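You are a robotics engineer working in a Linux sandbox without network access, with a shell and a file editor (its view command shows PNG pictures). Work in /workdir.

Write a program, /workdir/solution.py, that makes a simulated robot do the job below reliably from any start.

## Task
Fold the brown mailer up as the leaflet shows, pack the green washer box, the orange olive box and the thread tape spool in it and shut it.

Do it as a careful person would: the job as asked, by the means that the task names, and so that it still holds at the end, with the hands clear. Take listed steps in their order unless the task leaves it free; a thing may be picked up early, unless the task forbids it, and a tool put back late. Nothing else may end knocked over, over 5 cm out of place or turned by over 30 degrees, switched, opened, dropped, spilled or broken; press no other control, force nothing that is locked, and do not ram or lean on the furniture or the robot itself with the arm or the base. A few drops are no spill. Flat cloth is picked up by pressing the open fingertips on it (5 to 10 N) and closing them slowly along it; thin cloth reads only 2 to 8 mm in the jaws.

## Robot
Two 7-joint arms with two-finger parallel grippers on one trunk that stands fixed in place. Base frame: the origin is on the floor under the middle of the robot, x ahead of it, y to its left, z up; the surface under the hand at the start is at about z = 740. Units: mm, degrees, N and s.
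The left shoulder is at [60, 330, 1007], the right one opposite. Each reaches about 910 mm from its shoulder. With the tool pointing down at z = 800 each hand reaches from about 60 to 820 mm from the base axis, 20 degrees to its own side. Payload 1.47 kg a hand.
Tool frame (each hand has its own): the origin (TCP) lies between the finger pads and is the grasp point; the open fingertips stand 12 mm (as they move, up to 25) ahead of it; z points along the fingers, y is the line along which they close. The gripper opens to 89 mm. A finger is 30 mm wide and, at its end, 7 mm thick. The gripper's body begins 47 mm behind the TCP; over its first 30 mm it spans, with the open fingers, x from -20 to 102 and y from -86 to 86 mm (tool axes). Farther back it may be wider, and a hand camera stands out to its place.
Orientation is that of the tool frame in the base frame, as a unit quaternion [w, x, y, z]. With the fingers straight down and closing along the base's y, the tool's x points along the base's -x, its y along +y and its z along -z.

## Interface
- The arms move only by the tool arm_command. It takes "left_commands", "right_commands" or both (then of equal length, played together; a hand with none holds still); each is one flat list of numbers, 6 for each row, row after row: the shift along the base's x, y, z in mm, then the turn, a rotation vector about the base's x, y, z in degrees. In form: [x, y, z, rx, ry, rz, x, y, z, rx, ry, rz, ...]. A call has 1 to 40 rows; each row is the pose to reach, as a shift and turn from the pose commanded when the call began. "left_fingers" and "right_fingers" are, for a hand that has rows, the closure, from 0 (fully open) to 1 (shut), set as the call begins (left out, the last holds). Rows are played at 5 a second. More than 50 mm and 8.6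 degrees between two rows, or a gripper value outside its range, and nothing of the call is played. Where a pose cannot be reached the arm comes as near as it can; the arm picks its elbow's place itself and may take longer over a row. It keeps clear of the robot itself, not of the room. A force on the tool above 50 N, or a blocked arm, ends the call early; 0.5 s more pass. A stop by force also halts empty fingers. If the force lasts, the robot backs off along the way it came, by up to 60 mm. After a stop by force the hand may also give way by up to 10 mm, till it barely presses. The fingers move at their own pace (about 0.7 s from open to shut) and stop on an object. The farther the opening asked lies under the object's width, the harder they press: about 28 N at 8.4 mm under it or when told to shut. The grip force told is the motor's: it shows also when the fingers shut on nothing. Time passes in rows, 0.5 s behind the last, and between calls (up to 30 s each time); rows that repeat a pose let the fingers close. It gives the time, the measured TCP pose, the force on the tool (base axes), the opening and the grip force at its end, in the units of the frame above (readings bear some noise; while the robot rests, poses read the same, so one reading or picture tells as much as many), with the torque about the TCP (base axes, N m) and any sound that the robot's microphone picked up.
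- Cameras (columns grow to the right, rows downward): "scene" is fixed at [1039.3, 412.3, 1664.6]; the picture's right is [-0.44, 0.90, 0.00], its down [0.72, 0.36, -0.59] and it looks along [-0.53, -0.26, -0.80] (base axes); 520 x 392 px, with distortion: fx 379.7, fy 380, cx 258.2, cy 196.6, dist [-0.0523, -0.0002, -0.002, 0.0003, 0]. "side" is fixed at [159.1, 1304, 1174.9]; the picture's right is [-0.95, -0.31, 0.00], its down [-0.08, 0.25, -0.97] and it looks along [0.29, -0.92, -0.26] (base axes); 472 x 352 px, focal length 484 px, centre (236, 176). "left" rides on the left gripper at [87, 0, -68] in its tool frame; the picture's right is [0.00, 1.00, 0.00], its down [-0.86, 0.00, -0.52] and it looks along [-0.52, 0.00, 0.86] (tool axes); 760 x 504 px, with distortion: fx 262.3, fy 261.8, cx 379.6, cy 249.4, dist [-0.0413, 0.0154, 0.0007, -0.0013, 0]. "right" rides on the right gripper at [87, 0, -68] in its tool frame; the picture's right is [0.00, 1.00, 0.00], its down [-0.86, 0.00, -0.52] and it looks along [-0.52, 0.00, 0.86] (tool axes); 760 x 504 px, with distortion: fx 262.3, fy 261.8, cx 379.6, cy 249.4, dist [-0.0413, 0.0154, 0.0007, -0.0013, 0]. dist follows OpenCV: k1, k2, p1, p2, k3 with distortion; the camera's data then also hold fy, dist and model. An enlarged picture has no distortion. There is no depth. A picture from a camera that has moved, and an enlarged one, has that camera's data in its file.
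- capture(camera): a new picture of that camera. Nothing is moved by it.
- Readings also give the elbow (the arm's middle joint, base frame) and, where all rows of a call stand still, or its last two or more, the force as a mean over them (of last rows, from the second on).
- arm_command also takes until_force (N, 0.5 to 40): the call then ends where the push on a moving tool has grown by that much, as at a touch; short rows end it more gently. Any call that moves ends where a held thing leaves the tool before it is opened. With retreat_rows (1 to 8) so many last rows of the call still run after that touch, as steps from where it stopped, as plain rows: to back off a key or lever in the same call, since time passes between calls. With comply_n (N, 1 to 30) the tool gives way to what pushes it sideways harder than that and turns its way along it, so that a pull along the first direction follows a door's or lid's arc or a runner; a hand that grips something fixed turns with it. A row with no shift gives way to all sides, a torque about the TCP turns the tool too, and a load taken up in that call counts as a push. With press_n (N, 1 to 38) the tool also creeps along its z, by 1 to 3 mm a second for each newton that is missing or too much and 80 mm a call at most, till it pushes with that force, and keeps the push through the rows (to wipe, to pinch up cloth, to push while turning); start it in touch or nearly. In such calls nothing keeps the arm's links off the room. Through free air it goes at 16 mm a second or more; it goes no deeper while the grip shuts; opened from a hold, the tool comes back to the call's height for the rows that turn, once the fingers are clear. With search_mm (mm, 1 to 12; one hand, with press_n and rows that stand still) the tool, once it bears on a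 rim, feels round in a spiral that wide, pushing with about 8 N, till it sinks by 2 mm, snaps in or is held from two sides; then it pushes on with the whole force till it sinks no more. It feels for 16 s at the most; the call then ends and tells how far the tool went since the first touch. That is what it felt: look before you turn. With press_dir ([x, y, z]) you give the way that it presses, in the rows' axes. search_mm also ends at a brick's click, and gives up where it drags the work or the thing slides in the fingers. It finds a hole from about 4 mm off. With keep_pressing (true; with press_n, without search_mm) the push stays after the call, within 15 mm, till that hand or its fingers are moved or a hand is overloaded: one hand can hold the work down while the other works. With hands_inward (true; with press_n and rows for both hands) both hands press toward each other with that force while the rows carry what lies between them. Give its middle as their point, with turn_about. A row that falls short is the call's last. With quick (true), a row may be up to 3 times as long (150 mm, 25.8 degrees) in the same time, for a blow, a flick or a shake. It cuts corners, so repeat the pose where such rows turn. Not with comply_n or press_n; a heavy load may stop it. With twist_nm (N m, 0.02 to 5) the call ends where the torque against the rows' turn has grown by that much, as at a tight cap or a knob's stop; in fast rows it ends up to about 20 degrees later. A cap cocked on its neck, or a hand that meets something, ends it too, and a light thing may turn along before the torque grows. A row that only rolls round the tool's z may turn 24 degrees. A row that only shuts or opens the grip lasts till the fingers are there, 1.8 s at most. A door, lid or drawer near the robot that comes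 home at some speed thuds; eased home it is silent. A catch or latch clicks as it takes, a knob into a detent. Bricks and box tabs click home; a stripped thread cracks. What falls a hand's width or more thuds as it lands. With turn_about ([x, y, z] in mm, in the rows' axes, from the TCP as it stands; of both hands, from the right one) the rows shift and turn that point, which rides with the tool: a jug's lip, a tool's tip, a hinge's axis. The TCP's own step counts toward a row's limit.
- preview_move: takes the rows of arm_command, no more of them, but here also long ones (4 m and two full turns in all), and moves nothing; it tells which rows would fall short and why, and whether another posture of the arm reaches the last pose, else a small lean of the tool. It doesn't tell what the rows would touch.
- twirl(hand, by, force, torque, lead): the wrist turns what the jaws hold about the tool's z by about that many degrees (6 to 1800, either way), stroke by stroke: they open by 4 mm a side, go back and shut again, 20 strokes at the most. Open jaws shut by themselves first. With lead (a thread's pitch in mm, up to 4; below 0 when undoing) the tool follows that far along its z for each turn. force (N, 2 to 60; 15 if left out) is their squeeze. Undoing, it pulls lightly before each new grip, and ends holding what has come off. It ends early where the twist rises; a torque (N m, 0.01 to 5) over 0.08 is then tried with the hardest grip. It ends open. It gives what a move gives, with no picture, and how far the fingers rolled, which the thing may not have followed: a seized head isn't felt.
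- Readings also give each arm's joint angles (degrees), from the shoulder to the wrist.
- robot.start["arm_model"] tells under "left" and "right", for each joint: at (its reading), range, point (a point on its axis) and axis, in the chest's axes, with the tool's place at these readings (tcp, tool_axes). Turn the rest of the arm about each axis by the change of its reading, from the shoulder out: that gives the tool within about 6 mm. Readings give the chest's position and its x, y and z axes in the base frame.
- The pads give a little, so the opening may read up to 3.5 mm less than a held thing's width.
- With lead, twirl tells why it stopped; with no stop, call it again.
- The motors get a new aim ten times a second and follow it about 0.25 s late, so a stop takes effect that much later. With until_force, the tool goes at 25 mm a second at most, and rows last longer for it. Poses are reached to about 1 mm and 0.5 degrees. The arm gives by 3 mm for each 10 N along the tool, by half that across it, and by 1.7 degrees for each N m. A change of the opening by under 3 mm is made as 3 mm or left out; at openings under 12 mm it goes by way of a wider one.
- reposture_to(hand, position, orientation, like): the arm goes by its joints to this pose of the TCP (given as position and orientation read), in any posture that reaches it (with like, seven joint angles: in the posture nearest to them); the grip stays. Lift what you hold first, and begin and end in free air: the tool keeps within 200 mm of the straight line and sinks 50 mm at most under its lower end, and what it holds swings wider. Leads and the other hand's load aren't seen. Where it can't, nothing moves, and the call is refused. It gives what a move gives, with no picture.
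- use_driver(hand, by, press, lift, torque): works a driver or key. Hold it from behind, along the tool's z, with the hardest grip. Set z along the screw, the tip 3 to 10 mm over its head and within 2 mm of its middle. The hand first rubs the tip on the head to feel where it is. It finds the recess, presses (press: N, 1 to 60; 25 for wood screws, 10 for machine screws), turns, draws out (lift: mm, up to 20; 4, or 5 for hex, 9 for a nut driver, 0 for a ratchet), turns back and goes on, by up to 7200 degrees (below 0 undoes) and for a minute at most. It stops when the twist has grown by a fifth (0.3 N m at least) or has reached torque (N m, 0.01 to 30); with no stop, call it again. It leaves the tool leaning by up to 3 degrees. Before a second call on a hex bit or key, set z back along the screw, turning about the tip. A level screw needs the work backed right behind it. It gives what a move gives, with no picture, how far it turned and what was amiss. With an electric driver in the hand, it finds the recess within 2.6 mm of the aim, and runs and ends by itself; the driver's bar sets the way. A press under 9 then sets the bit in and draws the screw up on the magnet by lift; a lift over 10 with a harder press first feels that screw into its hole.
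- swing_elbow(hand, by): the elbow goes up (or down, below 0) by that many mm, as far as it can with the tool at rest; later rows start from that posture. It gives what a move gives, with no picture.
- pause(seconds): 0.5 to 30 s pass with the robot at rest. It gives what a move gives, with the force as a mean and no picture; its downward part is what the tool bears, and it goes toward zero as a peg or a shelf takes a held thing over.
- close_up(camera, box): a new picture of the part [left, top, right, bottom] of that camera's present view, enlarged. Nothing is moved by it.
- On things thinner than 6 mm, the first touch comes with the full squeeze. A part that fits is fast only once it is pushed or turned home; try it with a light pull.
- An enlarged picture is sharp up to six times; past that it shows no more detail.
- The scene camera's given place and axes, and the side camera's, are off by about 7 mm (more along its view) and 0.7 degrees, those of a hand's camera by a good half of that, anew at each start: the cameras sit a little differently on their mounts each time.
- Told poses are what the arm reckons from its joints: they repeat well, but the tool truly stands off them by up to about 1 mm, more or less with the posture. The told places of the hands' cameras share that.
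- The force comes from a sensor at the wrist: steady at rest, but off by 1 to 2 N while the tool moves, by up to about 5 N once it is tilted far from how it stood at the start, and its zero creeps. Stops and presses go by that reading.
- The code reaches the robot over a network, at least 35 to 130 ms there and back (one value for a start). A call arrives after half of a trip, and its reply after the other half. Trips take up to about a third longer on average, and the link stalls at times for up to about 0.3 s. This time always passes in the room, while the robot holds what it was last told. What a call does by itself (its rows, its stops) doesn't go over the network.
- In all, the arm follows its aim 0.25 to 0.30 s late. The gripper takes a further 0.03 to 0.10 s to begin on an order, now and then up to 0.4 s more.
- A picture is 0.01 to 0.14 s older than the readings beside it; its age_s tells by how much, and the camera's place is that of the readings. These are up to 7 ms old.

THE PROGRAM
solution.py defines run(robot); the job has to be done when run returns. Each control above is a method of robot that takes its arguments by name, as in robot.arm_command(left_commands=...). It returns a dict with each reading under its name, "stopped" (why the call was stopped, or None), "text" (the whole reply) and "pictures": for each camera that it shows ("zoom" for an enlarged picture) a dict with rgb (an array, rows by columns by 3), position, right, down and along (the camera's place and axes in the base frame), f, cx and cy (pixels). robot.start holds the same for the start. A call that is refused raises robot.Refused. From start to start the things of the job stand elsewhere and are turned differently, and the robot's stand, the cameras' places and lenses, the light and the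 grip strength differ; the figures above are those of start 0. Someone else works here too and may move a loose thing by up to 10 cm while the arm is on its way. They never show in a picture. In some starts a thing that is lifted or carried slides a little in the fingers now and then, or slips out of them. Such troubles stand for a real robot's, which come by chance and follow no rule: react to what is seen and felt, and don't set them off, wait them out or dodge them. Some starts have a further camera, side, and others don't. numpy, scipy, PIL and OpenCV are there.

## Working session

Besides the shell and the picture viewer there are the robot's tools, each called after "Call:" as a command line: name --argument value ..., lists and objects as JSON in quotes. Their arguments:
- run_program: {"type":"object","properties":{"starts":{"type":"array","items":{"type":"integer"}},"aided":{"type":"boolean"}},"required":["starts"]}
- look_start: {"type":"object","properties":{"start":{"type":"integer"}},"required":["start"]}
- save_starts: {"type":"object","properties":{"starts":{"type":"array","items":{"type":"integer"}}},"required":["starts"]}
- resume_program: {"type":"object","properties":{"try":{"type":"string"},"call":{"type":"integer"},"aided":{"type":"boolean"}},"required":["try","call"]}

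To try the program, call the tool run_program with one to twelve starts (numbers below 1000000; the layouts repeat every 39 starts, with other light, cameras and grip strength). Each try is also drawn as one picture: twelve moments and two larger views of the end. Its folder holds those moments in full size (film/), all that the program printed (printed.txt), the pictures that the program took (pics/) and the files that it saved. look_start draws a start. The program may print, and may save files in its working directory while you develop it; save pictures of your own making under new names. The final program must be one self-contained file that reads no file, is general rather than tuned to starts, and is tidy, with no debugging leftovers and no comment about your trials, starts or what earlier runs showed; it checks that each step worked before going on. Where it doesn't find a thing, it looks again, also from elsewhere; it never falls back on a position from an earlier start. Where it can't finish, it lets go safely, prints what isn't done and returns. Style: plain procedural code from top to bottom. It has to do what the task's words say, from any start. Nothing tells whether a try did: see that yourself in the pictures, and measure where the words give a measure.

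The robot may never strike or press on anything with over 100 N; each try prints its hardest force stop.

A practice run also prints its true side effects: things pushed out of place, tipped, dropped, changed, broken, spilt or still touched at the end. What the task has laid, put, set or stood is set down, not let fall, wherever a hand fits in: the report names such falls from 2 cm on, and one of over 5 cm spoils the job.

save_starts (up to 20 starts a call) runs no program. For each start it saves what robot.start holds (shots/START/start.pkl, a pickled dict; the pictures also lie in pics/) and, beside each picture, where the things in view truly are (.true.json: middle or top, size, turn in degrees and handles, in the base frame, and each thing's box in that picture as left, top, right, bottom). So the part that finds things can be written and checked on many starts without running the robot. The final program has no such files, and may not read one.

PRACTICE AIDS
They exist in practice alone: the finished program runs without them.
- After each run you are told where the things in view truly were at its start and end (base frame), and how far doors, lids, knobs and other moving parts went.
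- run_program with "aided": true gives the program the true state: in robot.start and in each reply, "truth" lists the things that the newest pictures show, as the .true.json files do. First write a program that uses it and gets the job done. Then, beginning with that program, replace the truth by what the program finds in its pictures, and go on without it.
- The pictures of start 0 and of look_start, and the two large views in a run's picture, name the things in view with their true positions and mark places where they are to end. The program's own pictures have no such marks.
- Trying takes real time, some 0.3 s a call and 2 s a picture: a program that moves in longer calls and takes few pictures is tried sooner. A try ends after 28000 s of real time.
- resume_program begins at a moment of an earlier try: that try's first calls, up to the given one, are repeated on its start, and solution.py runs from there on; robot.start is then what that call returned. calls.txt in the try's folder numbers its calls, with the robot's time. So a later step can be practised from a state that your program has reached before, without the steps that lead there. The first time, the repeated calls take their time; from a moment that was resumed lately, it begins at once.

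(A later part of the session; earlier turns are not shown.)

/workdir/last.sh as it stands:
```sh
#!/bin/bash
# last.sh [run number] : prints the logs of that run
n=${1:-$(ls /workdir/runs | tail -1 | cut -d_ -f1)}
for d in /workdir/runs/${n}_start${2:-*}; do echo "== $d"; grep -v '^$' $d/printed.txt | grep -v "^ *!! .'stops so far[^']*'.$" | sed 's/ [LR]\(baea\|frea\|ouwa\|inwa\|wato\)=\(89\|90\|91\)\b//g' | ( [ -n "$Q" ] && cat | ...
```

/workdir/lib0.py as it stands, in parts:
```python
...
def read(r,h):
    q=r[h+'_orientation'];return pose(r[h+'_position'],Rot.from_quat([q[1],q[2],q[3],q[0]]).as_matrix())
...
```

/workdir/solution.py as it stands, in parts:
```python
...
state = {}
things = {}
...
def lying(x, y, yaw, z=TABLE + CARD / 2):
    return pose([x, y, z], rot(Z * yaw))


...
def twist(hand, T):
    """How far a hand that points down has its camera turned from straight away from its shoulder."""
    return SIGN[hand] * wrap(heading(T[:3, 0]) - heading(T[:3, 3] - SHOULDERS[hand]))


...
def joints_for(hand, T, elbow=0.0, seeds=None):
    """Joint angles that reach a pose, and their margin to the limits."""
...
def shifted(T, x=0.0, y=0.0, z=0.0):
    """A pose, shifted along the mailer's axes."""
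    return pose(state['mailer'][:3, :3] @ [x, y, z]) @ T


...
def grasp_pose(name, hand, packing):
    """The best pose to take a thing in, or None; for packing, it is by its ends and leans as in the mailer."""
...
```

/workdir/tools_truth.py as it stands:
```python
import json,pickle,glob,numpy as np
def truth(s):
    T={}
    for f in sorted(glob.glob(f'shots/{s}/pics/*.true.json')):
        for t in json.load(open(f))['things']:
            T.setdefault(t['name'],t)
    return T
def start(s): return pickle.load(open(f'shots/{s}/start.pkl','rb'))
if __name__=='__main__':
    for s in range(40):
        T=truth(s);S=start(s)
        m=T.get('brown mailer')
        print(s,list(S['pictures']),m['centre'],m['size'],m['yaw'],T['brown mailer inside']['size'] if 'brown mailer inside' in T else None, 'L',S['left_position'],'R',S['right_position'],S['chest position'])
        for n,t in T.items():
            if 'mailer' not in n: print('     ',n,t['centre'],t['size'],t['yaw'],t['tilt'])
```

```bash
cd /workdir && for s in 16 7 0 28 20 2; do W=260 ./last.sh 039 $s | sed -n '/^==/p;/^#shut/,$p'; done
```

```text
== /workdir/runs/039_start16
#shut call=314 t=616.0
@ mailer t=626.5 match 0.98 [415.1 0.3 -89.6] ERR [0.1 0.3 0.4] li=-3/-4 tufl=55/57
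rim t=638.1 | l tip [-100.9 -8. 66.4] err [2.7 5.6 14.4] 1.3d F [-0.5 -1.8 25.8] op 52.0
 !! ['stopped in row 4 (right hand): the held thing left the tool; the commanded pose is now the measured one']
tucked t=656.2 | l tip [-101. -8. 67.] err [2.4 5.6 15.3] 1.5d F [0.3 0.3 0.9] op 49.9 | r tip [39.8 -23.5 104.3] err [0. 0. 0.] 0.0d F [1.1 -0.3 3.6] op 40.8
tucked ANG frwa=90 Lliwi=88 Lwato=88 li=56 Rliwi=88 tufl=103 ([421.0, 0.0, 741.0], -89.0, 0)
@ mailer t=670.2 match 0.96 [423.5 -1.6 -88.8] ERR [-0.5 0.4 0.4] li=33
end ANG Lliwi=88 Lwato=88 Rliwi=88 tufl=60 ([424.0, -2.0, 741.0], -89.0, 0)
@ mailer t=673.8 match 0.95 [423.2 -1.4 -88.8] ERR [-0.8 0.6 0.4] li=33/32 tufl=57/60
rim t=684.8 | l tip [-100.9 -8.5 66.4] err [2.8 5.1 14.3] 1.4d F [0. -2.9 24.6] op 52.4
tucked t=700.2 | l tip [-100.7 -8.3 66.1] err [2.9 5.3 14.2] 1.5d F [-0.3 -2.6 24.3] op 51.1 | r tip [42.1 -32. 88.3] err [0.1 0.2 0.7] 0.2d F [0.1 1.1 2.5] op 40.8
tucked ANG frwa=89 Lliwi=89 Lwato=88 li=67 Rliwi=89 tufl=105 ([425.0, -2.0, 741.0], -89.0, 0)
shut t=706.5 | l tip [-100.8 -8.3 66.] err [2.8 5.3 14.1] 1.5d F [-0.4 -2.3 23.8] op 51.1 | r tip [41.9 -43.8 57.1] err [-0.1 -0.2 0.5] 0.2d F [-0.2 -0.1 2.2] op 61.9
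 !! ['stopped in row 4 (left hand): the held thing left the tool; the commanded pose is now the measured one']
@ mailer t=715.1 match 0.97 [424. -1.8 -88.7] ERR [0. 0.2 0.2] li=96
end ANG Lliwi=89 Lwato=88 Rliwi=89 ([424.0, -2.0, 741.0], -89.0, 0)
DONE
== /workdir/runs/039_start7
#shut call=347 t=694.5
@ mailer t=705.9 match 0.97 [490.6 -43.4 -98.4] ERR [2. 0.6 0.2] li=-3/-5 tufl=55/57
rim t=717.6 | l tip [-101.2 -8.1 66.1] err [1.8 6.1 16.6] 1.6d F [-0.8 -2.2 25.1] op 53.6
tucked t=735.2 | l tip [-101.2 -7.9 66.] err [1.7 6.2 16.5] 1.9d F [-2. -1.7 24.8] op 53.6 | r tip [41.4 -33. 87.4] err [-0.6 -0.7 -0.3] 0.3d F [0.2 -0.7 0.1] op 41.6
tucked ANG frwa=90 Lliwi=89 Lwato=88 li=66 Rliwi=89 Rwato=88 tufl=109 ([489.0, -44.0, 741.0], -99.0, 0)
shut t=740.9 | l tip [-101.2 -7.8 65.9] err [1.7 6.3 16.4] 1.9d F [-1.9 -1.8 24.7] op 53.6 | r tip [41.5 -43.9 57.] err [-0.5 -0.3 0.2] 0.2d F [1.4 -0.1 0.6] op 62.8
 !! ['stopped in row 4 (left hand): the held thing left the tool; the commanded pose is now the measured one']
@ mailer t=749.8 match 0.97 [488.2 -43.2 -98.1] ERR [0.5 0.5 0.1] li=95
end ANG Lliwi=89 Lwato=88 Rliwi=89 Rwato=88 ([488.0, -44.0, 741.0], -98.0, 0)
DONE
== /workdir/runs/039_start0
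#shut call=346 t=657.5
@ mailer t=669.2 match 0.98 [437.7 -14.1 -92.7] ERR [0.3 0.2 0.2] li=-3/-4 tufl=55/56
rim t=680.0 | l tip [-101. -7.9 66.4] err [2. 5.2 15.] 1.2d F [-0.2 -1.7 24.9] op 52.5
tucked t=697.8 | l tip [-101.3 -7.9 65.8] err [1.7 5.1 14.4] 1.3d F [-0.9 -2. 24.2] op 52.5 | r tip [41.5 -32.5 87.8] err [-0.5 -0.3 0.3] 0.2d F [-0.2 -0.8 1.8] op 39.5
tucked ANG frwa=90 Lliwi=89 li=67 Rliwi=89 Rwato=88 tufl=108 ([437.0, -15.0, 741.0], -93.0, 0)
shut t=703.8 | l tip [-101.3 -7.8 65.8] err [1.7 5.2 14.4] 1.4d F [-0.9 -1.9 24.] op 52.5 | r tip [41.9 -43.4 56.7] err [-0.1 0.2 -0.1] 0.2d F [-0.4 1.1 1.7] op 62.8
 !! ['stopped in row 4 (left hand): the held thing left the tool; the commanded pose is now the measured one']
@ mailer t=712.3 match 0.99 [436.1 -14.4 -92.2] ERR [0.1 -0.1 0.] li=99
end ANG Lliwi=89 Rliwi=89 Rwato=88 ([436.0, -14.0, 741.0], -92.0, 0)
DONE
== /workdir/runs/039_start28
#shut call=358 t=718.0
@ mailer t=729.7 match 0.99 [415.9 0.8 -89.7] ERR [-0.1 0.8 0.3] li=-4/-5 tufl=55/56
rim t=741.9 | l tip [-102.2 -7.2 65.1] err [2.4 5.8 14.4] 1.6d F [-0.6 -2. 25.3] op 52.8
tucked t=759.3 | l tip [-102.2 -7. 64.7] err [2.4 6. 14.] 1.7d F [-1. -1.4 24.1] op 52.8 | r tip [42.2 -32.6 88.5] err [0.2 -0.3 0.9] 0.2d F [-0.8 0.2 1.2] op 40.5
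tucked ANG frwa=90 Lliwi=89 li=66 Rliwi=89 tufl=105 ([416.0, 0.0, 741.0], -90.0, 0)
shut t=766.0 | l tip [-102.2 -6.8 64.6] err [2.3 6.1 13.9] 1.8d F [-0.9 -1.2 24.1] op 52.8 | r tip [42.1 -44.1 57.4] err [0.1 -0.6 0.6] 0.2d F [-1.1 -0.3 1.4] op 62.7
 !! ['stopped in row 4 (left hand): the held thing left the tool; the commanded pose is now the measured one']
@ mailer t=774.8 match 1.00 [415. 0.2 -89.7] ERR [-1. 0.5 0.3] li=85
end ANG Lliwi=89 Rliwi=89 ([416.0, 0.0, 741.0], -90.0, 0)
@ mailer t=779.4 match 0.97 [415.1 0.2 -89.7] ERR [-0.9 0.5 0.3] li=85/90 tufl=89
rim t=790.7 | l tip [-100.7 -8. 66.4] err [2.6 5.1 14.4] 1.4d F [-0.4 -2.6 26.3] op 52.4
shut t=801.3 | l tip [-100.9 -7.9 66.3] err [2.5 5.2 14.3] 1.4d F [-0.7 -2.2 26.3] op 52.4 | r tip [41.9 -44.1 57.4] err [-0.1 -0.1 -0.2] 0.2d F [-0.9 -0.5 -1.3] op 66.4
 !! ['stopped in row 4 (left hand): the held thing left the tool; the commanded pose is now the measured one']
@ mailer t=811.1 match 0.99 [415.4 0.3 -89.8] ERR [-0.6 1. 0.2] li=85
end ANG Lliwi=89 Rliwi=89 ([416.0, -1.0, 741.0], -90.0, 0)
@ mailer t=816.7 match 1.00 [415.3 0.2 -89.9] ERR [-0.7 0.9 0.1] li=85/90 tufl=89
rim t=828.0 | l tip [-100.9 -8. 66.1] err [2.9 5.4 14.4] 1.4d F [-0.5 -2.9 26.4] op 52.4
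shut t=838.7 | l tip [-100.9 -7.8 66.] err [2.9 5.5 14.3] 1.5d F [-0.5 -2.7 26.1] op 52.4 | r tip [42.4 -44.3 57.4] err [0.4 -0.4 -0.2] 0.1d F [-1.2 -0.9 -0.8] op 66.4
 !! ['stopped in row 4 (left hand): the held thing left the tool; the commanded pose is now the measured one']
@ mailer t=848.5 match 0.97 [415.4 0.2 -90.1] ERR [-0.6 0.9 -0.1] li=85
end ANG Lliwi=89 Rliwi=89 ([416.0, -1.0, 741.0], -90.0, 0)
FAILED the lid does not stay shut
end t=848.5 | l tip [-223. -14.3 140.7] err [1.1 0.2 -0.4] 0.0d F [0. 0.2 -0.4] op 49.5 | r tip [197.4 -14.2 224.7] err [0.1 0.2 -0.1] 0.3d F [-1.1 -0.5 -1.2] op 80.3
failed ANG Lliwi=89 Rliwi=89 ([416.0, -1.0, 741.0], -90.0, 0)
== /workdir/runs/039_start20
#shut call=343 t=673.6
@ mailer t=684.8 match 0.99 [417.8 1.3 -89.9] ERR [-1.2 1.3 0.1] li=-2/-4 tufl=55/56
rim t=696.4 | l tip [-100.9 -8.5 66.2] err [2.7 5.3 14.5] 1.4d F [-1. -2.7 25.7] op 52.9
tucked t=713.5 | l tip [-100.9 -8.5 65.9] err [2.7 5.3 14.2] 1.6d F [-0.7 -2.9 24.9] op 52.6 | r tip [42.1 -32.5 87.8] err [0.1 -0.1 0.2] 0.4d F [0.1 -0.6 1.] op 41.0
tucked ANG frwa=90 Lliwi=89 li=66 Rliwi=89 tufl=106 ([419.0, 0.0, 741.0], -90.0, 0)
shut t=719.9 | l tip [-100.9 -8.2 65.7] err [2.6 5.6 14.2] 1.6d F [-0.8 -1.9 23.5] op 51.8 | r tip [41.8 -43.6 57.7] err [-0.2 -0.2 0.9] 0.5d F [0.6 0.2 1.9] op 62.3
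 !! ['stopped in row 4 (left hand): the held thing left the tool; the commanded pose is now the measured one']
@ mailer t=728.8 match 0.98 [417.7 1.1 -90.] ERR [-1.3 1.4 -0.] li=102
end ANG Lliwi=89 Rliwi=89 ([419.0, 0.0, 741.0], -90.0, 0)
DONE
== /workdir/runs/039_start2
#shut call=347 t=649.9
@ mailer t=660.8 match 0.93 [437.2 -11.7 -92.4] ERR [-1.1 2.3 0.5] li=-4/-6 tufl=55/57
 !! ['stopped in row 2 (left hand): the held thing left the tool; the commanded pose is now the measured one']
rim t=674.0 | l tip [-101.5 -8.1 63.9] err [2.2 5.5 11.9] 1.2d F [-1.4 -2.3 24.4] op 52.0
tucked t=691.1 | l tip [-102. -7.8 63.4] err [1.8 5.6 11.4] 1.2d F [-1.4 -1.6 22.2] op 52.0 | r tip [41.9 -32.6 87.7] err [-0.1 -0.3 0.2] 0.2d F [-0.5 -2.2 3.3] op 39.6
tucked ANG frwa=90 Lliwi=89 li=68 Rliwi=91 tufl=105 ([439.0, -14.0, 741.0], -93.0, 0)
shut t=696.9 | l tip [-102. -7.7 63.4] err [1.8 5.7 11.4] 1.2d F [-1.4 -1.3 22.5] op 52.0 | r tip [42. -43.7 56.7] err [0.1 -0.1 0.] 0.2d F [0. -0.2 2.] op 62.4
 !! ['stopped in row 4 (left hand): the held thing left the tool; the commanded pose is now the measured one']
@ mailer t=706.2 match 0.99 [437. -12.7 -92.5] ERR [-1.4 1.6 0.4] li=100
end ANG Lliwi=89 Rliwi=91 ([438.0, -14.0, 741.0], -93.0, 0)
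DONE
```

```bash
cd /workdir && ls runs/039_start20 runs/039_start20/film | head -40; python3 -c "
from PIL import Image
im=Image.open('runs/039_start20/film.png');print(im.size)"
```

```text
runs/039_start20:
calls.txt
film
film.png
pics
printed.txt
sheet.png
shots.pkl
solution.py
states.pkl

runs/039_start20/film:
00_0s.png
01_28s.png
02_63s.png
03_93s.png
04_137s.png
05_172s.png
06_242s.png
07_300s.png
08_417s.png
09_516s.png
10_681s.png
11_729s.png
(1280, 1000)
```

```bash
cd /workdir && W=260 ./last.sh 039 12 | sed -n '/^==/p;/^#close/,$p'; W=260 ./last.sh 039 38 | head -70
```

```text
== /workdir/runs/039_start12
#close call=300 t=552.0
@ mailer t=554.9 match 0.89 [441.2 2.6 -87.7] ERR [0.3 1.7 0.4] li=-18/-16
@ mailer t=558.5 match 0.89 [441.2 2.5 -87.8] ERR [0.5 1.6 0.5] li=-18/-16
grip t=563.3 | r tip [90. -15. 27.7] err [0. -0.1 -0.4] 0.2d F [-0.5 0.6 0.5] op 9.6
#tuck call=308 t=564.3
grip t=571.5 | l tip [-36.4 98.3 198.1] err [-0.1 0.2 -0.3] 0.1d F [-0.7 0.5 -1.] op 2.9
@ mailer t=587.4 match 0.85 [436.2 1.7 -86.8] ERR [0.8 1.4 1.] li=-19/-17 tufl=77
sweep ANG frwa=90 Lliwi=72 li=2 ([434.0, 0.0, 742.0], -87.0, 0)
sweep ANG frwa=90 Lliwi=130 li=-8 tufl=58 ([436.0, 0.0, 742.0], -88.0, 0)
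hem t=605.4 | l tip [-44.1 44.9 124.7] err [2.7 -2. -1.6] 0.6d F [2.5 -1.9 -1.1] op 63.7
 !! ['stopped in row 8 (left hand): the held thing left the tool; the commanded pose is now the measured one']
@ mailer t=615.5 match 0.87 [435.6 2.3 -87.2] ERR [-0. 2.3 0.8] li=-11/-11 tufl=58
sticks 1285.0 0.0
grip t=628.5 | l tip [-89.5 -15.2 27.7] err [0.4 -0.2 -0.4] 0.4d F [0.9 -0.4 0.3] op 9.6
#wing2 call=341 t=633.3
@ mailer t=640.9 match 0.85 [439.9 -10.6 -92.1] ERR [2. 3.5 0.1] li=-12/-11 tufl=58
sweep ANG frwa=90 Lliwi=55 li=11 Rliwi=72 ([436.0, -14.0, 743.0], -93.0, 1)
sweep ANG frwa=90 Lliwi=56 Rliwi=139 tufl=57 ([438.0, -14.0, 742.0], -92.0, 0)
hem t=660.5 | r tip [41.4 47.1 123.7] err [-0.6 -0.1 -0.3] 0.1d F [-1.7 0.3 0.4] op 14.1
@ mailer t=670.2 match 0.87 [441.3 -10.3 -92.] ERR [3.4 3.8 0.1] li=2/2 tufl=56/57
sticks 1038.0 0.0
wings ANG frwa=90 Lliwi=56 Lwato=88 li=2 Rliwi=89 tufl=57 ([438.0, -14.0, 741.0], -92.0, 0)
#shut call=361 t=674.2
@ mailer t=684.4 match 0.91 [439.6 -10.7 -91.9] ERR [1.6 3.3 0.4] li=2/2 tufl=56/57
rim t=695.1 | l tip [-100.8 -7.7 65.5] err [2.5 5.4 14.5] 1.5d F [-0.5 -0.7 24.6] op 52.5
 !! ['stopped in row 4 (left hand): the held thing left the tool; the commanded pose is now the measured one']
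tucked t=712.5 | l tip [-104.9 -13.8 49.7] err [-1.3 -0.5 -0.8] 0.3d F [-0.5 0.8 0.] op 49.9 | r tip [40.2 -26.1 102.7] err [0. 0. 0.] 0.0d F [0.3 0.3 3.] op 41.6
tucked ANG bawa=91 Linwa=85 Lliwi=71 Lwato=95 li=20 Rliwi=89 tufl=144 ([393.0, -15.0, 742.0], -92.0, 4)
@ mailer t=725.6 match 0.66 [407.1 -15.3 -97.6] ERR [11.1 1.1 -5.7] li=10/1 OVERRIDE
end ANG Linwa=85 Lliwi=70 Lwato=95 Rliwi=89 tufl=83 ([396.0, -16.0, 741.0], -92.0, 0)
@ mailer t=731.7 match 0.90 [397.1 -12.8 -91.] ERR [1.1 3.5 0.9] li=2/1 tufl=83/83
rim t=742.7 | l tip [-100.7 -8. 65.4] err [2.8 5.5 13.9] 1.6d F [-0.6 -1. 23.7] op 52.8
 !! ['stopped in row 8 (left hand): the held thing left the tool; the commanded pose is now the measured one']
tucked t=760.2 | l tip [-102.2 -17.6 60.8] err [1.3 -3.1 9.8] 1.9d F [-0.8 1.1 0.9] op 49.9 | r tip [40.9 -22.7 105.2] err [0. 0. 0.] 0.0d F [1. -0.8 3.9] op 40.6
tucked ANG bawa=91 Linwa=85 Lliwi=69 Lwato=95 li=19 Rliwi=89 tufl=151 ([381.0, -18.0, 742.0], -100.0, 15)
 !! ['heard: thud, thud']
 !! ['heard: thud']
@ mailer t=773.4 match 0.00 [397.1 -12.8 -91.] ERR [-7.9 39.2 -25.] li=2 OVERRIDE
end ANG ([405.0, -52.0, 58.0], -66.0, 90)
@ mailer t=783.0 match 0.00 [405. -52. -66.] ERR [0. 0. 0.] li=2 tufl=83 OVERRIDE
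FAILED the hand found nothing to press on
end t=792.0 | l tip [-101.2 -7.5 54.8] err [-0.2 0.5 -0.2] 0.3d F [-0.3 0.3 0.3] op 49.9 | r tip [197.6 -15. 224.3] err [0.2 0.1 -0.5] 0.2d F [-0.3 0.7 0.1] op 80.3
failed ANG ([405.0, -52.0, 58.0], -66.0, 90)
== /workdir/runs/039_start38
@ survey t=12.6 match 0.98 [546.2 97. -84.4] ERR [1.2 0.2 -0.2] edge 432.0 mounts [[2.1, 3.6, 0.1, -0.2, -0.0, 0.1], [-0.6, 1.8, 5.4, -0.4, -0.2, -0.1]] | g [805 261 114] ERR [6. 2.] -1 | o [635 383 38] ERR [3. 1.] 1 | t [689 -273 48] ERR [1. -2.] -0
@ thread tape spool t=24.1 | t [688 -272 -36] s0.83 ERR [0. -1.] 0
grasped t=29.6 | r tip [381. 105.1 2.6] err [-0. -0.4 -0.4] 0.3d F [-0.2 -0.3 0.5] op 52.0
 !! ['stopped in row 7 (right hand): the held thing left the tool; the commanded pose is now the measured one']
set down t=37.7 | r tip [432.7 101.4 14.2] err [-0.1 0.1 0.1] 0.2d F [0.2 -0.4 0.7] op 0.0
@ thread tape spool t=40.8 | t [692 -345 22] s0.85 ERR [1. -1.] -0
@ green washer box t=46.7 | g [800 259 114] s0.67 ERR [1. 0.] -1
grasped t=52.1 | l tip [-136. 267.9 10.] err [0.4 0.4 0.4] 0.2d F [-0.2 0.1 1.1] op 62.1
set down t=62.0 | l tip [-384. 157.1 11.] err [0.2 0.2 0.4] 0.1d F [-0. -0.1 -0.2] op 62.1
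@ green washer box t=65.0 | g [667 494 112] s0.66 ERR [2. 0.] -2
@ mailer t=70.9 match 0.97 [546.1 97.4 -84.4] ERR [1.1 0.6 -0.2]
pegs t=80.8 | l tip [-155.7 80.2 -2.2] err [-0.2 0.2 0.1] 0.1d F [-0. -0.1 0.2] op 0.0 | r tip [155.6 -79.6 -1.9] err [0. 0.3 0.4] 0.3d F [-0.1 -0.1 1.5] op 0.0
steered t=90.6 | l tip [-63.3 57.4 -1.7] err [-0.4 0.1 0.6] 0.2d F [0.1 -0.3 -0.1] op 0.0 | r tip [222.5 -120.6 -2.1] err [0.2 0.5 0.2] 0.3d F [-0.1 0.9 2.4] op 0.0
@ meant t=93.1 [522. 15. -90.]
@ mailer t=97.9 match 1.00 [527.4 15.2 -88.8] ERR [1. 0.2 -0.1]
#tray call=56 t=97.9
@ mailer t=115.1 match 0.96 [527.8 12.9 -88.8] ERR [1.1 -2. 0.2]
gripped t=127.3 | l tip [-33.1 94.9 5.8] err [2.3 5.4 15.3] 1.4d F [-0.3 0.1 18.9] op 62.4 | r tip [34.7 -4.6 137.5] err [-0.2 -0.9 2.6] 0.2d F [0.5 -2.5 3.7] op 2.9
 !! ['stopped in row 2 (left hand): the held thing left the tool; the commanded pose is now the measured one']
down t=141.0 | r tip [34.8 -58. 37.7] err [-0.1 -2. 2.9] 1.2d F [-1.1 0.3 1.1] op 2.9
raised ANG bawa=35 frwa=88 ([527.0, 15.0, 742.0], -89.0, 0)
@ mailer t=155.4 match 0.94 [488.5 -16.7 -82.4] ERR [1.7 0.7 -0.2] bawa=32/32
grip t=163.3 | l tip [-102.9 161.9 66.5] err [0.2 -0.2 0.1] 0.1d F [-0.7 -1.5 -0.5] op 3.2
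page t=172.4 | l tip [-103.4 -36.4 87.] err [-0.2 2.4 5.4] 1.8d F [-2.8 -0.6 9.8] op 3.2 | r tip [37.3 -81.8 29.2] err [-0.5 -2.5 2.3] 0.8d F [1. -1.9 -0.6] op 3.2
page ANG frwa=50 Lbaea=-5 li=-6 ([486.0, -17.0, 742.0], -82.0, 0)
walls ANG ([487.0, 2.0, 741.0], -90.0, 0)
@ mailer t=190.1 match 0.97 [488.6 2.9 -89.9] ERR [1.2 0.8 -0.] frwa=71/70 bawa=62 li=-1
@ mailer t=196.6 match 0.97 [488.6 2.9 -89.9] ERR [1.1 0.8 0.] frwa=72/70 bawa=62/62 li=-1/-1
grip t=200.8 | r tip [42.6 -58.8 35.] err [0.6 -0.3 0.3] 0.3d F [-0.3 0.6 0.4] op 2.9
@ mailer t=201.6 match 0.91 [490.4 2.3 -89.7] ERR [1.8 0.7 0.1] bawa=61/61
ear t=213.1 | l tip [-59.9 45.9 33.4] err [-0.4 -0.2 0.1] 0.2d F [-1.5 -1.7 0.1] op 0.0
ear t=225.4 | l tip [-62. -33. 23.] err [-0.3 0.3 0.4] 0.2d F [-0.7 -0.2 -0.2] op 0.0
@ mailer t=236.0 match 0.96 [491.4 1.3 -90.] ERR [1.8 -0.6 -0.1] frwa=71/70 bawa=59 li=-1
@ mailer t=240.3 match 0.96 [491.6 1.3 -90.1] ERR [2. -0.6 -0.2] frwa=71/70 bawa=59/58 li=-1/-1
grip t=244.6 | l tip [-41.9 -58.7 35.] err [0.1 0.1 0.3] 0.1d F [-0. -0.4 1.3] op 2.9
@ mailer t=245.5 match 0.92 [493.8 1.3 -90.6] ERR [2. -0.3 -0.5] bawa=59/58
ear t=256.9 | r tip [59.3 45.9 33.4] err [-0.1 -0.2 0.1] 0.1d F [0.3 0.6 0.6] op 0.0
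ear t=269.3 | r tip [61.7 -33.6 22.8] err [-0. -0.3 0.3] 0.2d F [0.3 0.9 -0.] op 0.0
ears ANG bawa=57 frwa=90 Lbaea=74 Lfrea=81 Rbaea=74 Rfrea=81 ([492.0, 2.0, 742.0], -90.0, 0)
grip t=283.2 | r tip [90.7 14.5 30.1] err [0.2 -0.6 -0.7] 0.1d F [-0.4 0.4 0.3] op 3.2
pushed t=293.2 | r tip [88.9 2.7 2.6] err [-3.4 10.7 17.8] 2.4d F [-1.4 5.4 25.4] op 3.2
pushed ANG bawa=92 frwa=92 Lbaea=74 Lfrea=81 ([491.0, 2.0, 741.0], -90.0, 0)
settled t=296.1 | r tip [90.4 2.9 3.8] err [0. 0. 0.2] 0.4d F [-1.3 0.1 0.5] op 3.2
pinched ANG bawa=88 frwa=88 li=-16 ([494.0, 1.0, 741.0], -92.0, 0)
down ANG bawa=86 frwa=87 Linwa=14 Louwa=29 Lwato=16 ([493.0, 1.0, 743.0], -91.0, 1)
plough ANG bawa=86 frwa=87 Linwa=10 Lwato=14 ([493.0, 1.0, 742.0], -90.0, 0)
plough ANG bawa=86 frwa=87 Linwa=19 Lwato=99 ([492.0, 1.0, 741.0], -90.0, 0)
squeezed ANG bawa=87 frwa=87 Linwa=109 Lwato=71 ([493.0, 2.0, 741.0], -91.0, 0)
 !! ['heard: click, click']
dragged t=348.1 | l tip [-90.2 -25.5 13.2] err [-0.2 1.3 15.2] 0.4d F [-7.5 -9.8 29.9] op 9.6
grip t=352.6 | l tip [-90.1 -27.5 8.9] err [-0.2 -0.4 -0.1] 0.2d F [-0.8 -0.6 0.1] op 9.1
left ANG bawa=87 frwa=88 Linwa=99 Lwato=82 ([493.0, 1.0, 741.0], -91.0, 0)
down ANG bawa=85 frwa=88 Linwa=98 Lwato=82 Rfrea=82 Rinwa=9 Rouwa=34 Rwato=10 ([494.0, 1.0, 743.0], -90.0, 1)
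plough ANG frwa=88 Linwa=98 Lwato=82 Rinwa=10 Rwato=12 ([494.0, 2.0, 743.0], -90.0, 1)
plough ANG frwa=88 Linwa=98 Lwato=82 Rinwa=19 Rwato=99 ([494.0, 1.0, 742.0], -91.0, 0)
squeezed ANG frwa=87 Linwa=98 Lwato=82 Rinwa=108 Rwato=72 ([495.0, 2.0, 742.0], -90.0, 0)
 !! ['heard: click, click']
dragged t=390.7 | r tip [89.5 -25.4 12.5] err [-0.5 1.4 14.5] 0.7d F [7.1 -9.1 30.1] op 9.6
grip t=395.2 | r tip [90.1 -26.6 8.9] err [0.1 0.5 -0.1] 0.3d F [-0.3 0.9 -0.] op 9.1
right ANG Linwa=97 Lwato=82 Rinwa=97 Rwato=83 ([494.0, 1.0, 741.0], -90.0, 0)
@ mailer t=404.7 match 0.89 [494.7 0.9 -90.5] ERR [0.7 -0.5 -0.2] li=-17
seated t=415.8 | l tip [-89.3 -11.3 69.6] err [0. 0. 0.] 0.0d F [-4. -6.3 18.7] op 32.3 | r tip [88.6 -10.6 69.8] err [0. 0. 0.] 0.0d F [3.5 -5.6 18.8] op 32.0
 !! ['stopped in row 3 (left hand): the held thing left the tool; the commanded pose is now the measured one']
tray ANG ([494.0, 1.0, 741.0], -91.0, 0)
#green washer box call=215 t=418.5
REFUSED t=425.0 | l tip [-199.8 -12.6 242.7] err [0.3 -0.6 -0.6] 0.3d F [-0.3 -0.5 -0.8] op 30.4
REFUSED t=426.2 | l tip [-269.9 -12.9 278.4] err [0.2 -0.3 0.1] 0.3d F [0.2 -0.2 -0.2] op 30.4
REFUSED t=427.3 | l tip [-339.8 -13.1 313.5] err [0.3 0.2 0.2] 0.2d F [0.6 0.1 -0.6] op 30.4
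REFUSED t=428.5 | l tip [-410.1 -13.8 348.7] err [-0. 0.2 0.4] 0.2d F [0.5 0.3 -0.4] op 30.4
```

View /workdir/runs/039_start20/film.png

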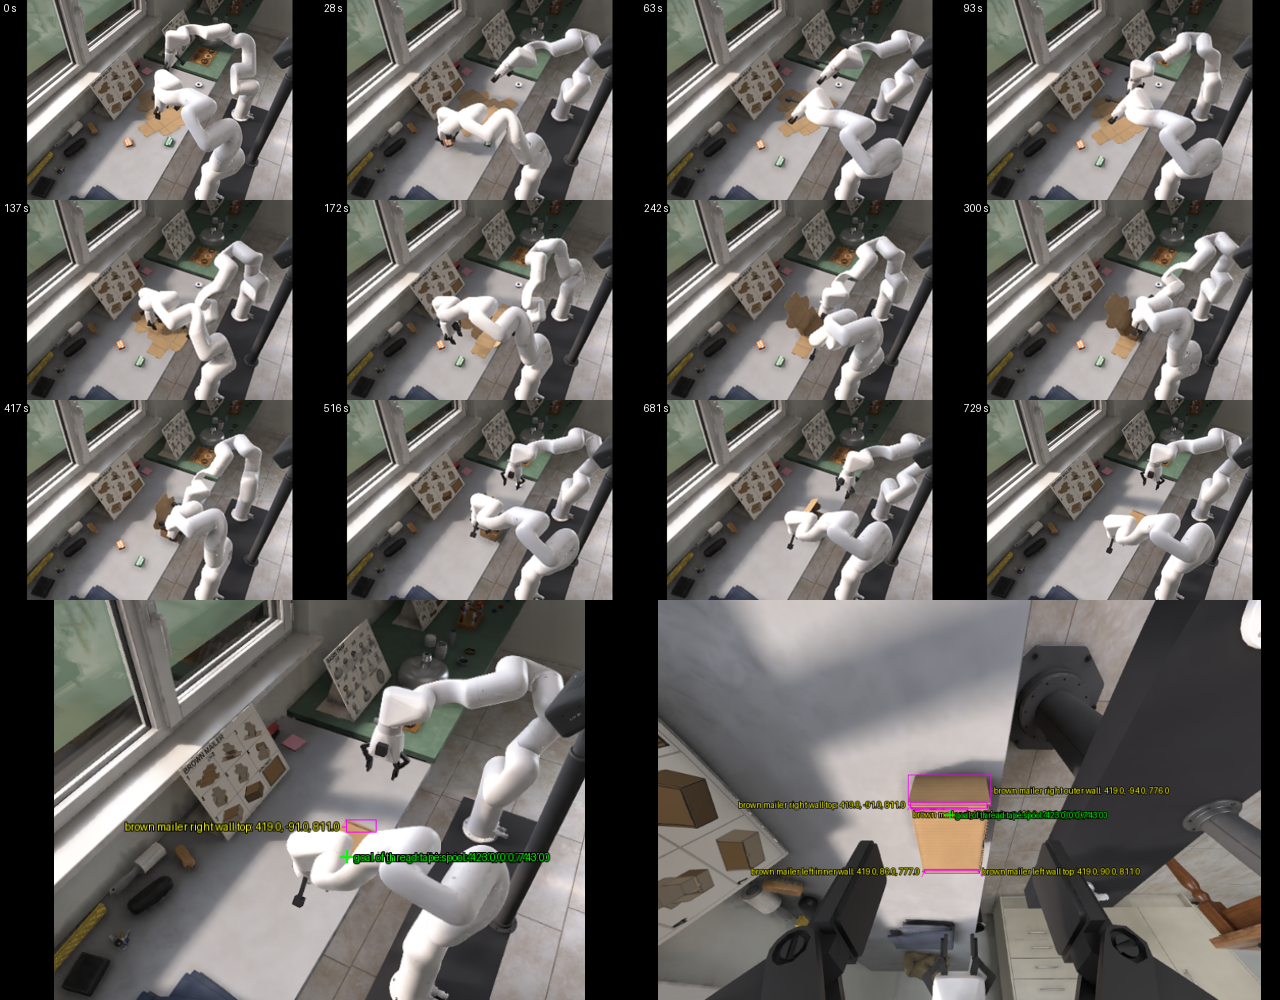

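```bash
cd /workdir && W=300 Q=1 ./last.sh 039 38 | tail -14; tail -12 runs/039_start38/calls.txt | cut -c1-330
```

```text
grip t=395.2 | r tip [90.1 -26.6 8.9] err [0.1 0.5 -0.1] 0.3d F [-0.3 0.9 -0.] op 9.1
right ANG Linwa=97 Lwato=82 Rinwa=97 Rwato=83 ([494.0, 1.0, 741.0], -90.0, 0)
@ mailer t=404.7 match 0.89 [494.7 0.9 -90.5] ERR [0.7 -0.5 -0.2] li=-17
seated t=415.8 | l tip [-89.3 -11.3 69.6] err [0. 0. 0.] 0.0d F [-4. -6.3 18.7] op 32.3 | r tip [88.6 -10.6 69.8] err [0. 0. 0.] 0.0d F [3.5 -5.6 18.8] op 32.0
 !! ['stopped in row 3 (left hand): the held thing left the tool; the commanded pose is now the measured one']
tray ANG ([494.0, 1.0, 741.0], -91.0, 0)
#green washer box call=215 t=418.5
REFUSED t=425.0 | l tip [-199.8 -12.6 242.7] err [0.3 -0.6 -0.6] 0.3d F [-0.3 -0.5 -0.8] op 30.4 q [19 -6 -2 117 0 69 107]
REFUSED t=426.2 | l tip [-269.9 -12.9 278.4] err [0.2 -0.3 0.1] 0.3d F [0.2 -0.2 -0.2] op 30.4 q [15 -10 -6 115 -1 75 98]
REFUSED t=427.3 | l tip [-339.8 -13.1 313.5] err [0.3 0.2 0.2] 0.2d F [0.6 0.1 -0.6] op 30.4 q [11 -11 -11 110 -2 81 90]
REFUSED t=428.5 | l tip [-410.1 -13.8 348.7] err [-0. 0.2 0.4] 0.2d F [0.5 0.3 -0.4] op 30.4 q [7 -9 -16 102 -2 87 81]
FAILED the left hand found no way to its next place
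end t=429.6 | l tip [-480.5 -14.3 382.5] err [-0.4 0.2 -0.8] 0.2d F [-0. 0.3 -0.3] op 30.4 q [3 -4 -21 91 -1 93 71] | r tip [197.2 -14.9 224.2] err [-0.1 0.1 -0.3] 0.3d F [0.1 1. -0.5] op 79.5 q [11 -8 2 124 11 62 98]
failed ANG bawa=89 frwa=89 li=-16 ([494.0, 1.0, 741.0], -91.0, 0)
214 418.5 s arm_command
215 418.6 s close_up
216 421.1 s arm_command
217 422.1 s reposture_to
218 424.0 s arm_command
219 425.0 s arm_command
220 426.2 s arm_command
221 427.3 s arm_command
222 428.5 s arm_command
223 429.6 s arm_command
224 429.7 s close_up
225 431.5 s close_up
```

```bash
cd /workdir && export OMP_NUM_THREADS=1 && cat > k8.py <<'E'
exec(open('solution.py').read())
np.set_printoptions(suppress=True,precision=1)
state['mailer']=lying(494,1,-90.5)
things['green washer box']=np.array([667,494,112.])
g=grasp_pose('green washer box','left',True)
print(g, twist('left',g))
for z in (0,110,150,200,250):
    T=shifted(g,z=z);print(z,T[2,3],joints_for('left',T))
E
python3 k8.py; cat fake.py | head -120
```

```text
[[  0.9   0.4  -0.2 671.3]
 [  0.4  -0.9  -0.1 495.7]
 [ -0.2  -0.   -1.  770.7]
 [  0.    0.    0.    1. ]] -6.830353080995849
0 770.7121871211001 (array([-15.6,  55.1,   0. ,  65. ,   1.3,  70.9,   5.9]), np.float64(62.94160019499716))
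110 880.7121871211001 (array([-15.6,  48.8,   0. ,  57.6,   1.2,  84.5,   6.1]), np.float64(60.60463723815888))
150 920.7121871211001 (array([-15.6,  48.7,   0. ,  51.3,   1.2,  90.9,   6.3]), np.float64(54.274962636635586))
200 970.7121871211001 (array([-15.7,  52.6,   0. ,  36.2,   1.2, 102.1,   6.5]), np.float64(39.18354142527981))
250 1020.7121871211001 (array([-15.7,  49.1,   0. ,  35.2,   1.2, 106.4,   6.5]), np.float64(-19.26926777392837))
# kinematic stand-in: python3 fake.py START [-c]   (world follows the program's belief)
import sys,os,inspect,time
from tools_truth import truth,start
exec(compile(open('solution.py').read(),'solution.py','exec'))
src=open('geo.py').read();exec(src[src.index('def boxpts'):]);OUT=OUTLINES
class Fake:
    class Refused(Exception): pass
    def __init__(s,n,coll):
        s.start=start(n);s.T=truth(n);s.r={k:v for k,v in s.start.items() if k!='pictures'};s.t=0;s.coll=coll;s.calls=0;s.pics=0
        s.q={h:np.array(s.r[h+'_joint angles']) for h in HANDS};s.P={};s.w={h:88.8 for h in HANDS};s.said={}
        for h in HANDS:
            w,x,y,z=s.r[h+'_orientation'];s.P[h]=pose(s.r[h+'_position'],Rotation.from_quat([x,y,z,w]).as_matrix())
        s.edge={0:380,1:430,7:430,8:330,9:330,10:280,11:430,14:430,15:430,16:330,20:330,24:330,25:330,26:330,28:280,29:430,30:280,31:430,32:330,33:330,34:280,36:330,37:430,38:430}.get(n,380)+2
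    def who(s): return [f.function for f in inspect.stack(0) if f.filename=='solution.py' and f.function not in('move','go','run','exp','<listcomp>','g')]
    def say(s,key,text):
        k=('<'.join(s.who()[:3]),key)
        if k not in s.said: print('  ##',k[0],text)
        s.said[k]=1
    def reply(s,stopped=None):
        s.calls+=1
        for h in HANDS:
            x,y,z,w=Rotation.from_matrix(s.P[h][:3,:3]).as_quat()
            s.r.update({h+'_position':s.P[h][:3,3].tolist(),h+'_orientation':[w,x,y,z],h+'_opening':s.w[h],h+'_joint angles':s.q[h]})
        s.r.update(time=round(s.t,1),stopped=stopped,text='time click'*('roll_side' in s.who()),heard='click, click');return dict(s.r)
    def hit(s,h,T,limit,tag):
        if s.coll and 'mailer' in state and (not ONLY or set(s.who())&set(ONLY)):
            o=OTHER[h];c=clear(T,round(s.w[h]/4)*4,limit=limit,other=(s.P[o],round(s.w[o]/4)*4) if np.linalg.norm(s.P[o][:3,3]-T[:3,3])<330 else None)
            for part in __import__('re').findall(r'\S+\|[^:]+:-?\d+',c):
                if tag=='swing' or not part.startswith('finger') or 'OTHER' in part: s.say((h,tag,part.split(':')[0]),f'{h} {tag} {part}')
    def arm_command(s,**k):
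        n=0;P0=dict(s.P);who=s.who();stop=None
        for h in HANDS:
            if h+'_fingers' in k:
                assert h+'_commands' in k
                s.w[h]=(1-k[h+'_fingers'])*88.8
                if s.w[h]<1:
                    s.w[h]=0 if set(who[:3])&{'slide_blank','fold_ears','open_lid_wide','nudge'} else 9.3 if set(who)&{'roll_side','hold_wall'} else 3
                    if 'pick_up' in who: s.w[h]=[f.frame.f_locals['across'] for f in inspect.stack(0) if f.function=='pick_up'][0]-1
        rows={h:np.reshape(k[h+'_commands'],(-1,6)) for h in HANDS if h+'_commands' in k};n=len(list(rows.values())[0]);assert n<=40 and all(len(r)==n for r in rows.values())
        if 'until_force' in k and who[0] in('bear_down',): n=min(n,5);stop='touch'
        for i in range(n):
            for h,r in rows.items():
                T=pose(P0[h][:3,3]+r[i,:3],rot(r[i,3:])@P0[h][:3,:3])
                assert np.linalg.norm(T[:3,3]-s.P[h][:3,3])<=50 and np.linalg.norm(rotvec(T[:3,:3]@s.P[h][:3,:3].T))<=8.6
                if np.abs(T-s.P[h]).max()>1e-3:
                    q,m=joints_for(h,T,0,[s.q[h]])
                    if m<8 or np.abs(q-s.q[h]).max()>30 or q[3]<35: s.say((h,'ik'),f'{h} IK margin {m:.0f} q {np.round(q).astype(int)} jump {np.abs(q-s.q[h]).max():.0f}')
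                    s.q[h]=q;s.P[h]=T;s.hit(h,T,3,'row');REC.append((who,h,np.linalg.inv(state['mailer'])@T,False))
        for h in HANDS: s.r[h+'_wrist_force']=[0,0,22. if who[0]=='bear_down' and k.get(h+'_commands',[0]*3)[2]<0 and not stop else 0]
        s.t+=n*.2+.6;return s.reply(stop)
    def reposture_to(s,hand,position,orientation,like):
        w,x,y,z=orientation;T=pose(position,Rotation.from_quat([x,y,z,w]).as_matrix());q,m=joints_for(hand,T,0,[like])
        if m<8 or q[3]<35: s.say((hand,'ik'),f'{hand} swing IK margin {m:.0f} q {np.round(q).astype(int)}')
        if np.abs(q-s.q[hand]).max()>170: s.say((hand,'big'),f'{hand} big swing {np.round(s.q[hand]).astype(int)} -> {np.round(q).astype(int)}')
        for t in np.linspace(0,1,14): s.hit(hand,fk(hand,s.q[hand]+(q-s.q[hand])*t),18,'swing')
        REC.append((s.who(),hand,np.linalg.inv(state.get('mailer',np.eye(4)))@T,True))
        s.t+=1+np.abs(q-s.q[hand]).max()/35;s.q[hand]=q;s.P[hand]=T;return s.reply()
    def pause(s,seconds): s.t+=seconds;return s.reply()
    def close_up(s,camera,box): return {'pictures':{'zoom':{'rgb':np.zeros((30,40,3),np.uint8)}}}
    def capture(s,camera):
        s.pics+=1
        if camera not in HANDS: return {'pictures':{camera:s.start['pictures'][camera]}}
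        C=s.P[camera]@pose([87,0,-68],np.column_stack([[0,1,0],unit([-.857,0,-.516]),unit([-.516,0,.857])]))
        p=dict(position=C[:3,3],right=C[:3,0],down=C[:3,1],along=C[:3,2],f=262.3,cx=379.6,cy=249.4)
        v={'hand':camera,'pose':C,'focal':262.3,'centre':[379.6,249.4]};im=np.full((504,760,3),(150,138,128),np.uint8)
        def fill(P,col):
            P=np.array(P,float)
            if ((P-C[:3,3])@C[:3,2]).min()>10: cv2.fillConvexPoly(im,cv2.convexHull(np.int32(project(v,P,np.zeros(6))*16)),col,cv2.LINE_AA,4)
        for x in range(s.edge,1000,100):
            for y in range(-600,700,100): fill([(x+a,y+b,740) for a in(0,101) for b in(0,101)],(170,170,170))
        m=s.T['brown mailer'];pl=place_of(state['mailer']) if 'mailer' in state else [*m['centre'][:2],m['yaw']]
        for b in slabs(panels_at(pl,())): fill(b,(170,142,107))
        for n,col in zip(THINGS,((40,120,60),(200,90,40),(40,50,110))):
            t=things.get(n);t=[*s.T[n]['centre'][:2],s.T[n]['yaw']] if t is None else t;l,w=THINGS[n]
            sh=[(26*cos(a),26*sin(a)) for a in range(0,360,15)] if l==w else [(a*l/2,b*w/2) for a in(-1,1) for b in(-1,1)]
            fill(apply(lying(*t,740),[(x,y,z) for x,y in sh for z in(0,16)]),col)
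            if l==w: fill(apply(lying(*t,740),[(x,y,16) for x,y in sh]),(230,230,230));fill(apply(lying(*t,740),[(x*.45,y*.45,16) for x,y in sh]),(60,70,120))
        cast=state['casts'].get(camera,np.zeros(3));g=np.exp([cast[0]/2-cast[1]/3,cast[1]/6,-cast[0]/2-cast[1]/3])
        p['rgb']=np.uint8(np.clip(im*g,0,255));return {'pictures':{camera:p}}
REC=[]
ONLY=[a[2:] for a in sys.argv if a.startswith('--')]
os.makedirs('/tmp/fk',exist_ok=True)
for n in [int(a) for a in sys.argv[1:] if a.isdigit()]:
    print('==== start',n);state.clear();things.clear();fold.clear();os.chdir('/workdir');F=Fake(n,'-c' in sys.argv);os.chdir('/tmp/fk')
    if '-q' in sys.argv: show=snap=lambda *a,**k:None
    _p=print;print=lambda *a,**k:None if a and isinstance(a[0],str) and a[0].startswith('\n\n\n') else _p(*a,**k)
    run(F);print=_p;print('time',round(F.t),'calls',F.calls,'pictures',F.pics)
    pickle.dump(REC,open('/workdir/rec.pkl','wb'))
```

```bash
cd /workdir && for s in 16 7 0 28 20 2 12 38; do echo "== $s"; grep -h '^@ survey' runs/039_start$s/printed.txt | sed 's/  */ /g' | cut -c1-150; grep -h '^@ mailer' runs/039_start$s/printed.txt | grep ERR | python3 -c "
import sys,re
print(' '.join('%s:%s(%s)'%(re.search(r't=(\d+)',l)[1],','.join('%.0f'%float(x) for x in re.search(r'ERR \[([^\]]*)\]',l)[1].split()),re.search(r'match \d.(\d+)',l)[1]) for l in sys.stdin))"; done
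```

```text
== 16
@ survey t=12.4 match 0.99 [483.6 10.8 -80.3] ERR [-0.1 -0.2 0.4] edge 330.0 mounts [[-0.4, -1.0, -3.1, 0.2, -0.1, -0.1], [0.3, -1.0, 0.3, -0.2, 0.5, 
24:-0,0,0(99) 47:-0,-0,0(00) 65:0,1,1(96) 106:0,1,0(92) 141:1,1,0(96) 147:1,1,0(97) 153:1,1,0(91) 187:2,-0,0(98) 192:2,-0,0(98) 197:1,-1,0(93) 357:0,0,0(93) 395:0,-0,0(92) 441:0,-0,0(94) 479:1,0,1(95) 494:1,0,0(96) 498:1,1,1(95) 528:0,1,1(93) 557:0,0,0(89) 583:-0,-0,1(98) 612:1,0,0(92) 626:0,0,0(98) 670:-0,0,0(96) 673:-1,1,0(95) 715:0,0,0(97)
== 7
@ survey t=13.0 match 0.96 [ 558. 92.2 -105.6] ERR [0.4 0.3 0.3] edge 432.0 mounts [[2.1, -0.6, -1.8, -0.1, 0.2, -0.1], [-0.2, -2.1, 2.3, -0.0, 0.1, -
50:0,-0,0(96) 77:1,-0,0(99) 103:1,-0,0(99) 123:1,2,0(81) 165:0,2,0(83) 203:1,2,0(95) 209:1,2,0(94) 215:1,2,0(91) 250:2,-0,0(93) 255:2,-0,-0(94) 260:2,0,0(90) 420:1,-0,0(96) 458:1,0,0(92) 488:1,-0,0(93) 552:1,2,0(97) 567:1,2,0(95) 572:1,2,0(96) 603:1,2,0(96) 632:-0,2,0(93) 660:2,-0,-0(96) 690:2,1,0(86) 705:2,1,0(97) 749:0,0,0(97)
== 0
@ survey t=11.3 match 0.96 [ 510. 77.6 -106.9] ERR [ 0.8 -0. 0.1] edge 382.0 mounts [[-1.5, 1.7, -12.3, -0.1, 0.0, -0.1], [-5.5, -1.8, 0.8, 0.2, 0.2, 
41:1,0,0(96) 65:1,-0,0(98) 89:1,-0,0(99) 107:2,-1,0(96) 146:1,2,0(97) 180:1,2,0(98) 186:1,2,0(98) 191:1,2,0(91) 225:3,-1,-0(91) 229:3,-1,-0(91) 234:3,-0,-0(89) 389:1,-0,0(93) 427:1,0,0(97) 486:0,0,0(97) 523:0,2,0(83) 537:0,2,1(83) 541:0,2,0(83) 570:1,2,0(83) 599:0,1,0(76) 624:0,0,-0(94) 653:1,0,0(87) 669:0,0,0(98) 712:0,-0,0(99)
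== 28
@ survey t=10.9 match 0.96 [544.5 220. 129. ] ERR [-0.7 -0.4 0.1] edge 280.0 mounts [[-1.8, 2.1, -2.7, 0.1, -0.0, -0.1], [-0.5, -0.2, -8.4, -0.1, -0.1
65:-1,0,0(98) 97:-1,-0,0(97) 130:-0,-0,0(98) 154:-1,-0,0(99) 170:1,-4,1(91) 211:-0,1,-0(95) 247:0,1,0(98) 253:0,1,0(98) 259:0,1,0(91) 294:1,0,0(94) 299:1,0,0(94) 305:1,0,-0(82) 467:-0,0,0(95) 505:-1,0,0(96) 538:-1,0,0(97) 578:0,1,0(91) 593:0,1,0(91) 597:0,1,0(90) 627:1,1,0(96) 657:-0,0,-0(90) 683:0,1,0(99) 713:1,1,1(86) 729:-0,1,0(99) 774:-1,0,0(00) 779:-1,0,0(97) 811:-1,1,0(99) 816:-1,1,0(00) 848:-1,1,-0(97)
== 20
@ survey t=13.4 match 0.96 [ 495.8 -87.4 -113.4] ERR [-1.3 1.3 0.3] edge 330.0 mounts [[-1.7, 2.9, 6.2, 0.2, 0.1, 0.0], [-1.0, -1.2, 9.3, -0.0, 0.2, -
62:-1,2,0(97) 90:-1,1,-0(96) 116:-1,1,0(96) 134:-1,1,-0(93) 176:-2,1,0(76) 211:-2,1,0(94) 217:-2,1,0(94) 222:-2,1,-0(89) 257:-0,1,-0(91) 262:-0,2,-0(91) 267:-0,2,-0(91) 426:-1,2,-0(00) 464:-1,1,-0(00) 496:-1,1,-0(00) 534:-2,0,0(94) 549:-1,0,-0(98) 553:-1,0,0(95) 583:-1,1,0(00) 613:-2,0,0(90) 638:-1,1,0(95) 669:-0,0,-0(83) 684:-1,1,0(99) 728:-1,1,-0(98)
== 2
@ survey t=12.2 match 0.98 [603.8 65.8 -23.7] ERR [-0.3 0.1 0.4] edge 380.0 mounts [[-1.4, -6.3, -0.9, -0.4, 0.3, -0.8], [2.9, 3.0, -9.7, 0.2, 0.1, -0
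62:-0,0,0(98) 90:0,-2,0(95) 109:2,-1,1(98) 148:-1,3,1(96) 182:-2,3,1(98) 189:-2,3,1(97) 193:-1,3,1(93) 227:-0,1,0(96) 232:0,1,0(96) 237:0,1,0(91) 392:-1,2,1(86) 430:-1,2,0(87) 460:-1,2,0(88) 514:-0,3,1(97) 528:-0,3,1(99) 532:-0,3,1(97) 561:-0,3,1(85) 590:-3,2,1(92) 615:-2,1,0(86) 645:-0,3,0(85) 660:-1,2,0(93) 706:-1,2,0(99)
== 12
@ survey t=12.2 match 0.95 [640.8 -26.2 121.2] ERR [0.7 1.3 0.5] edge 381.0 mounts [[1.9, 4.5, -7.5, 0.1, 0.4, -0.5], [0.0, 0.4, 12.0, 0.0, 0.1, -0.7]
81:1,1,0(97) 110:-0,0,1(95) 142:0,-0,0(98) 159:2,-1,0(97) 197:0,2,1(94) 231:0,2,1(96) 237:0,2,1(94) 242:1,1,0(89) 275:4,3,0(92) 279:4,3,0(92) 284:4,3,0(89) 439:2,3,1(91) 475:2,3,1(95) 504:2,3,0(93) 541:0,2,0(89) 554:0,2,0(89) 558:0,2,0(89) 587:1,1,1(85) 615:-0,2,1(87) 640:2,4,0(85) 670:3,4,0(87) 684:2,3,0(91) 725:11,1,-6(66) 731:1,4,1(90) 773:-8,39,-25(00) 783:0,0,0(00)
== 38
@ survey t=12.6 match 0.98 [546.2 97. -84.4] ERR [ 1.2 0.2 -0.2] edge 432.0 mounts [[2.1, 3.6, 0.1, -0.2, -0.0, 0.1], [-0.6, 1.8, 5.4, -0.4, -0.2, -0.
70:1,1,-0(97) 97:1,0,-0(00) 115:1,-2,0(96) 155:2,1,-0(94) 190:1,1,-0(97) 196:1,1,0(97) 201:2,1,0(91) 236:2,-1,-0(96) 240:2,-1,-0(96) 245:2,-0,-0(92) 404:1,-0,-0(89)
```

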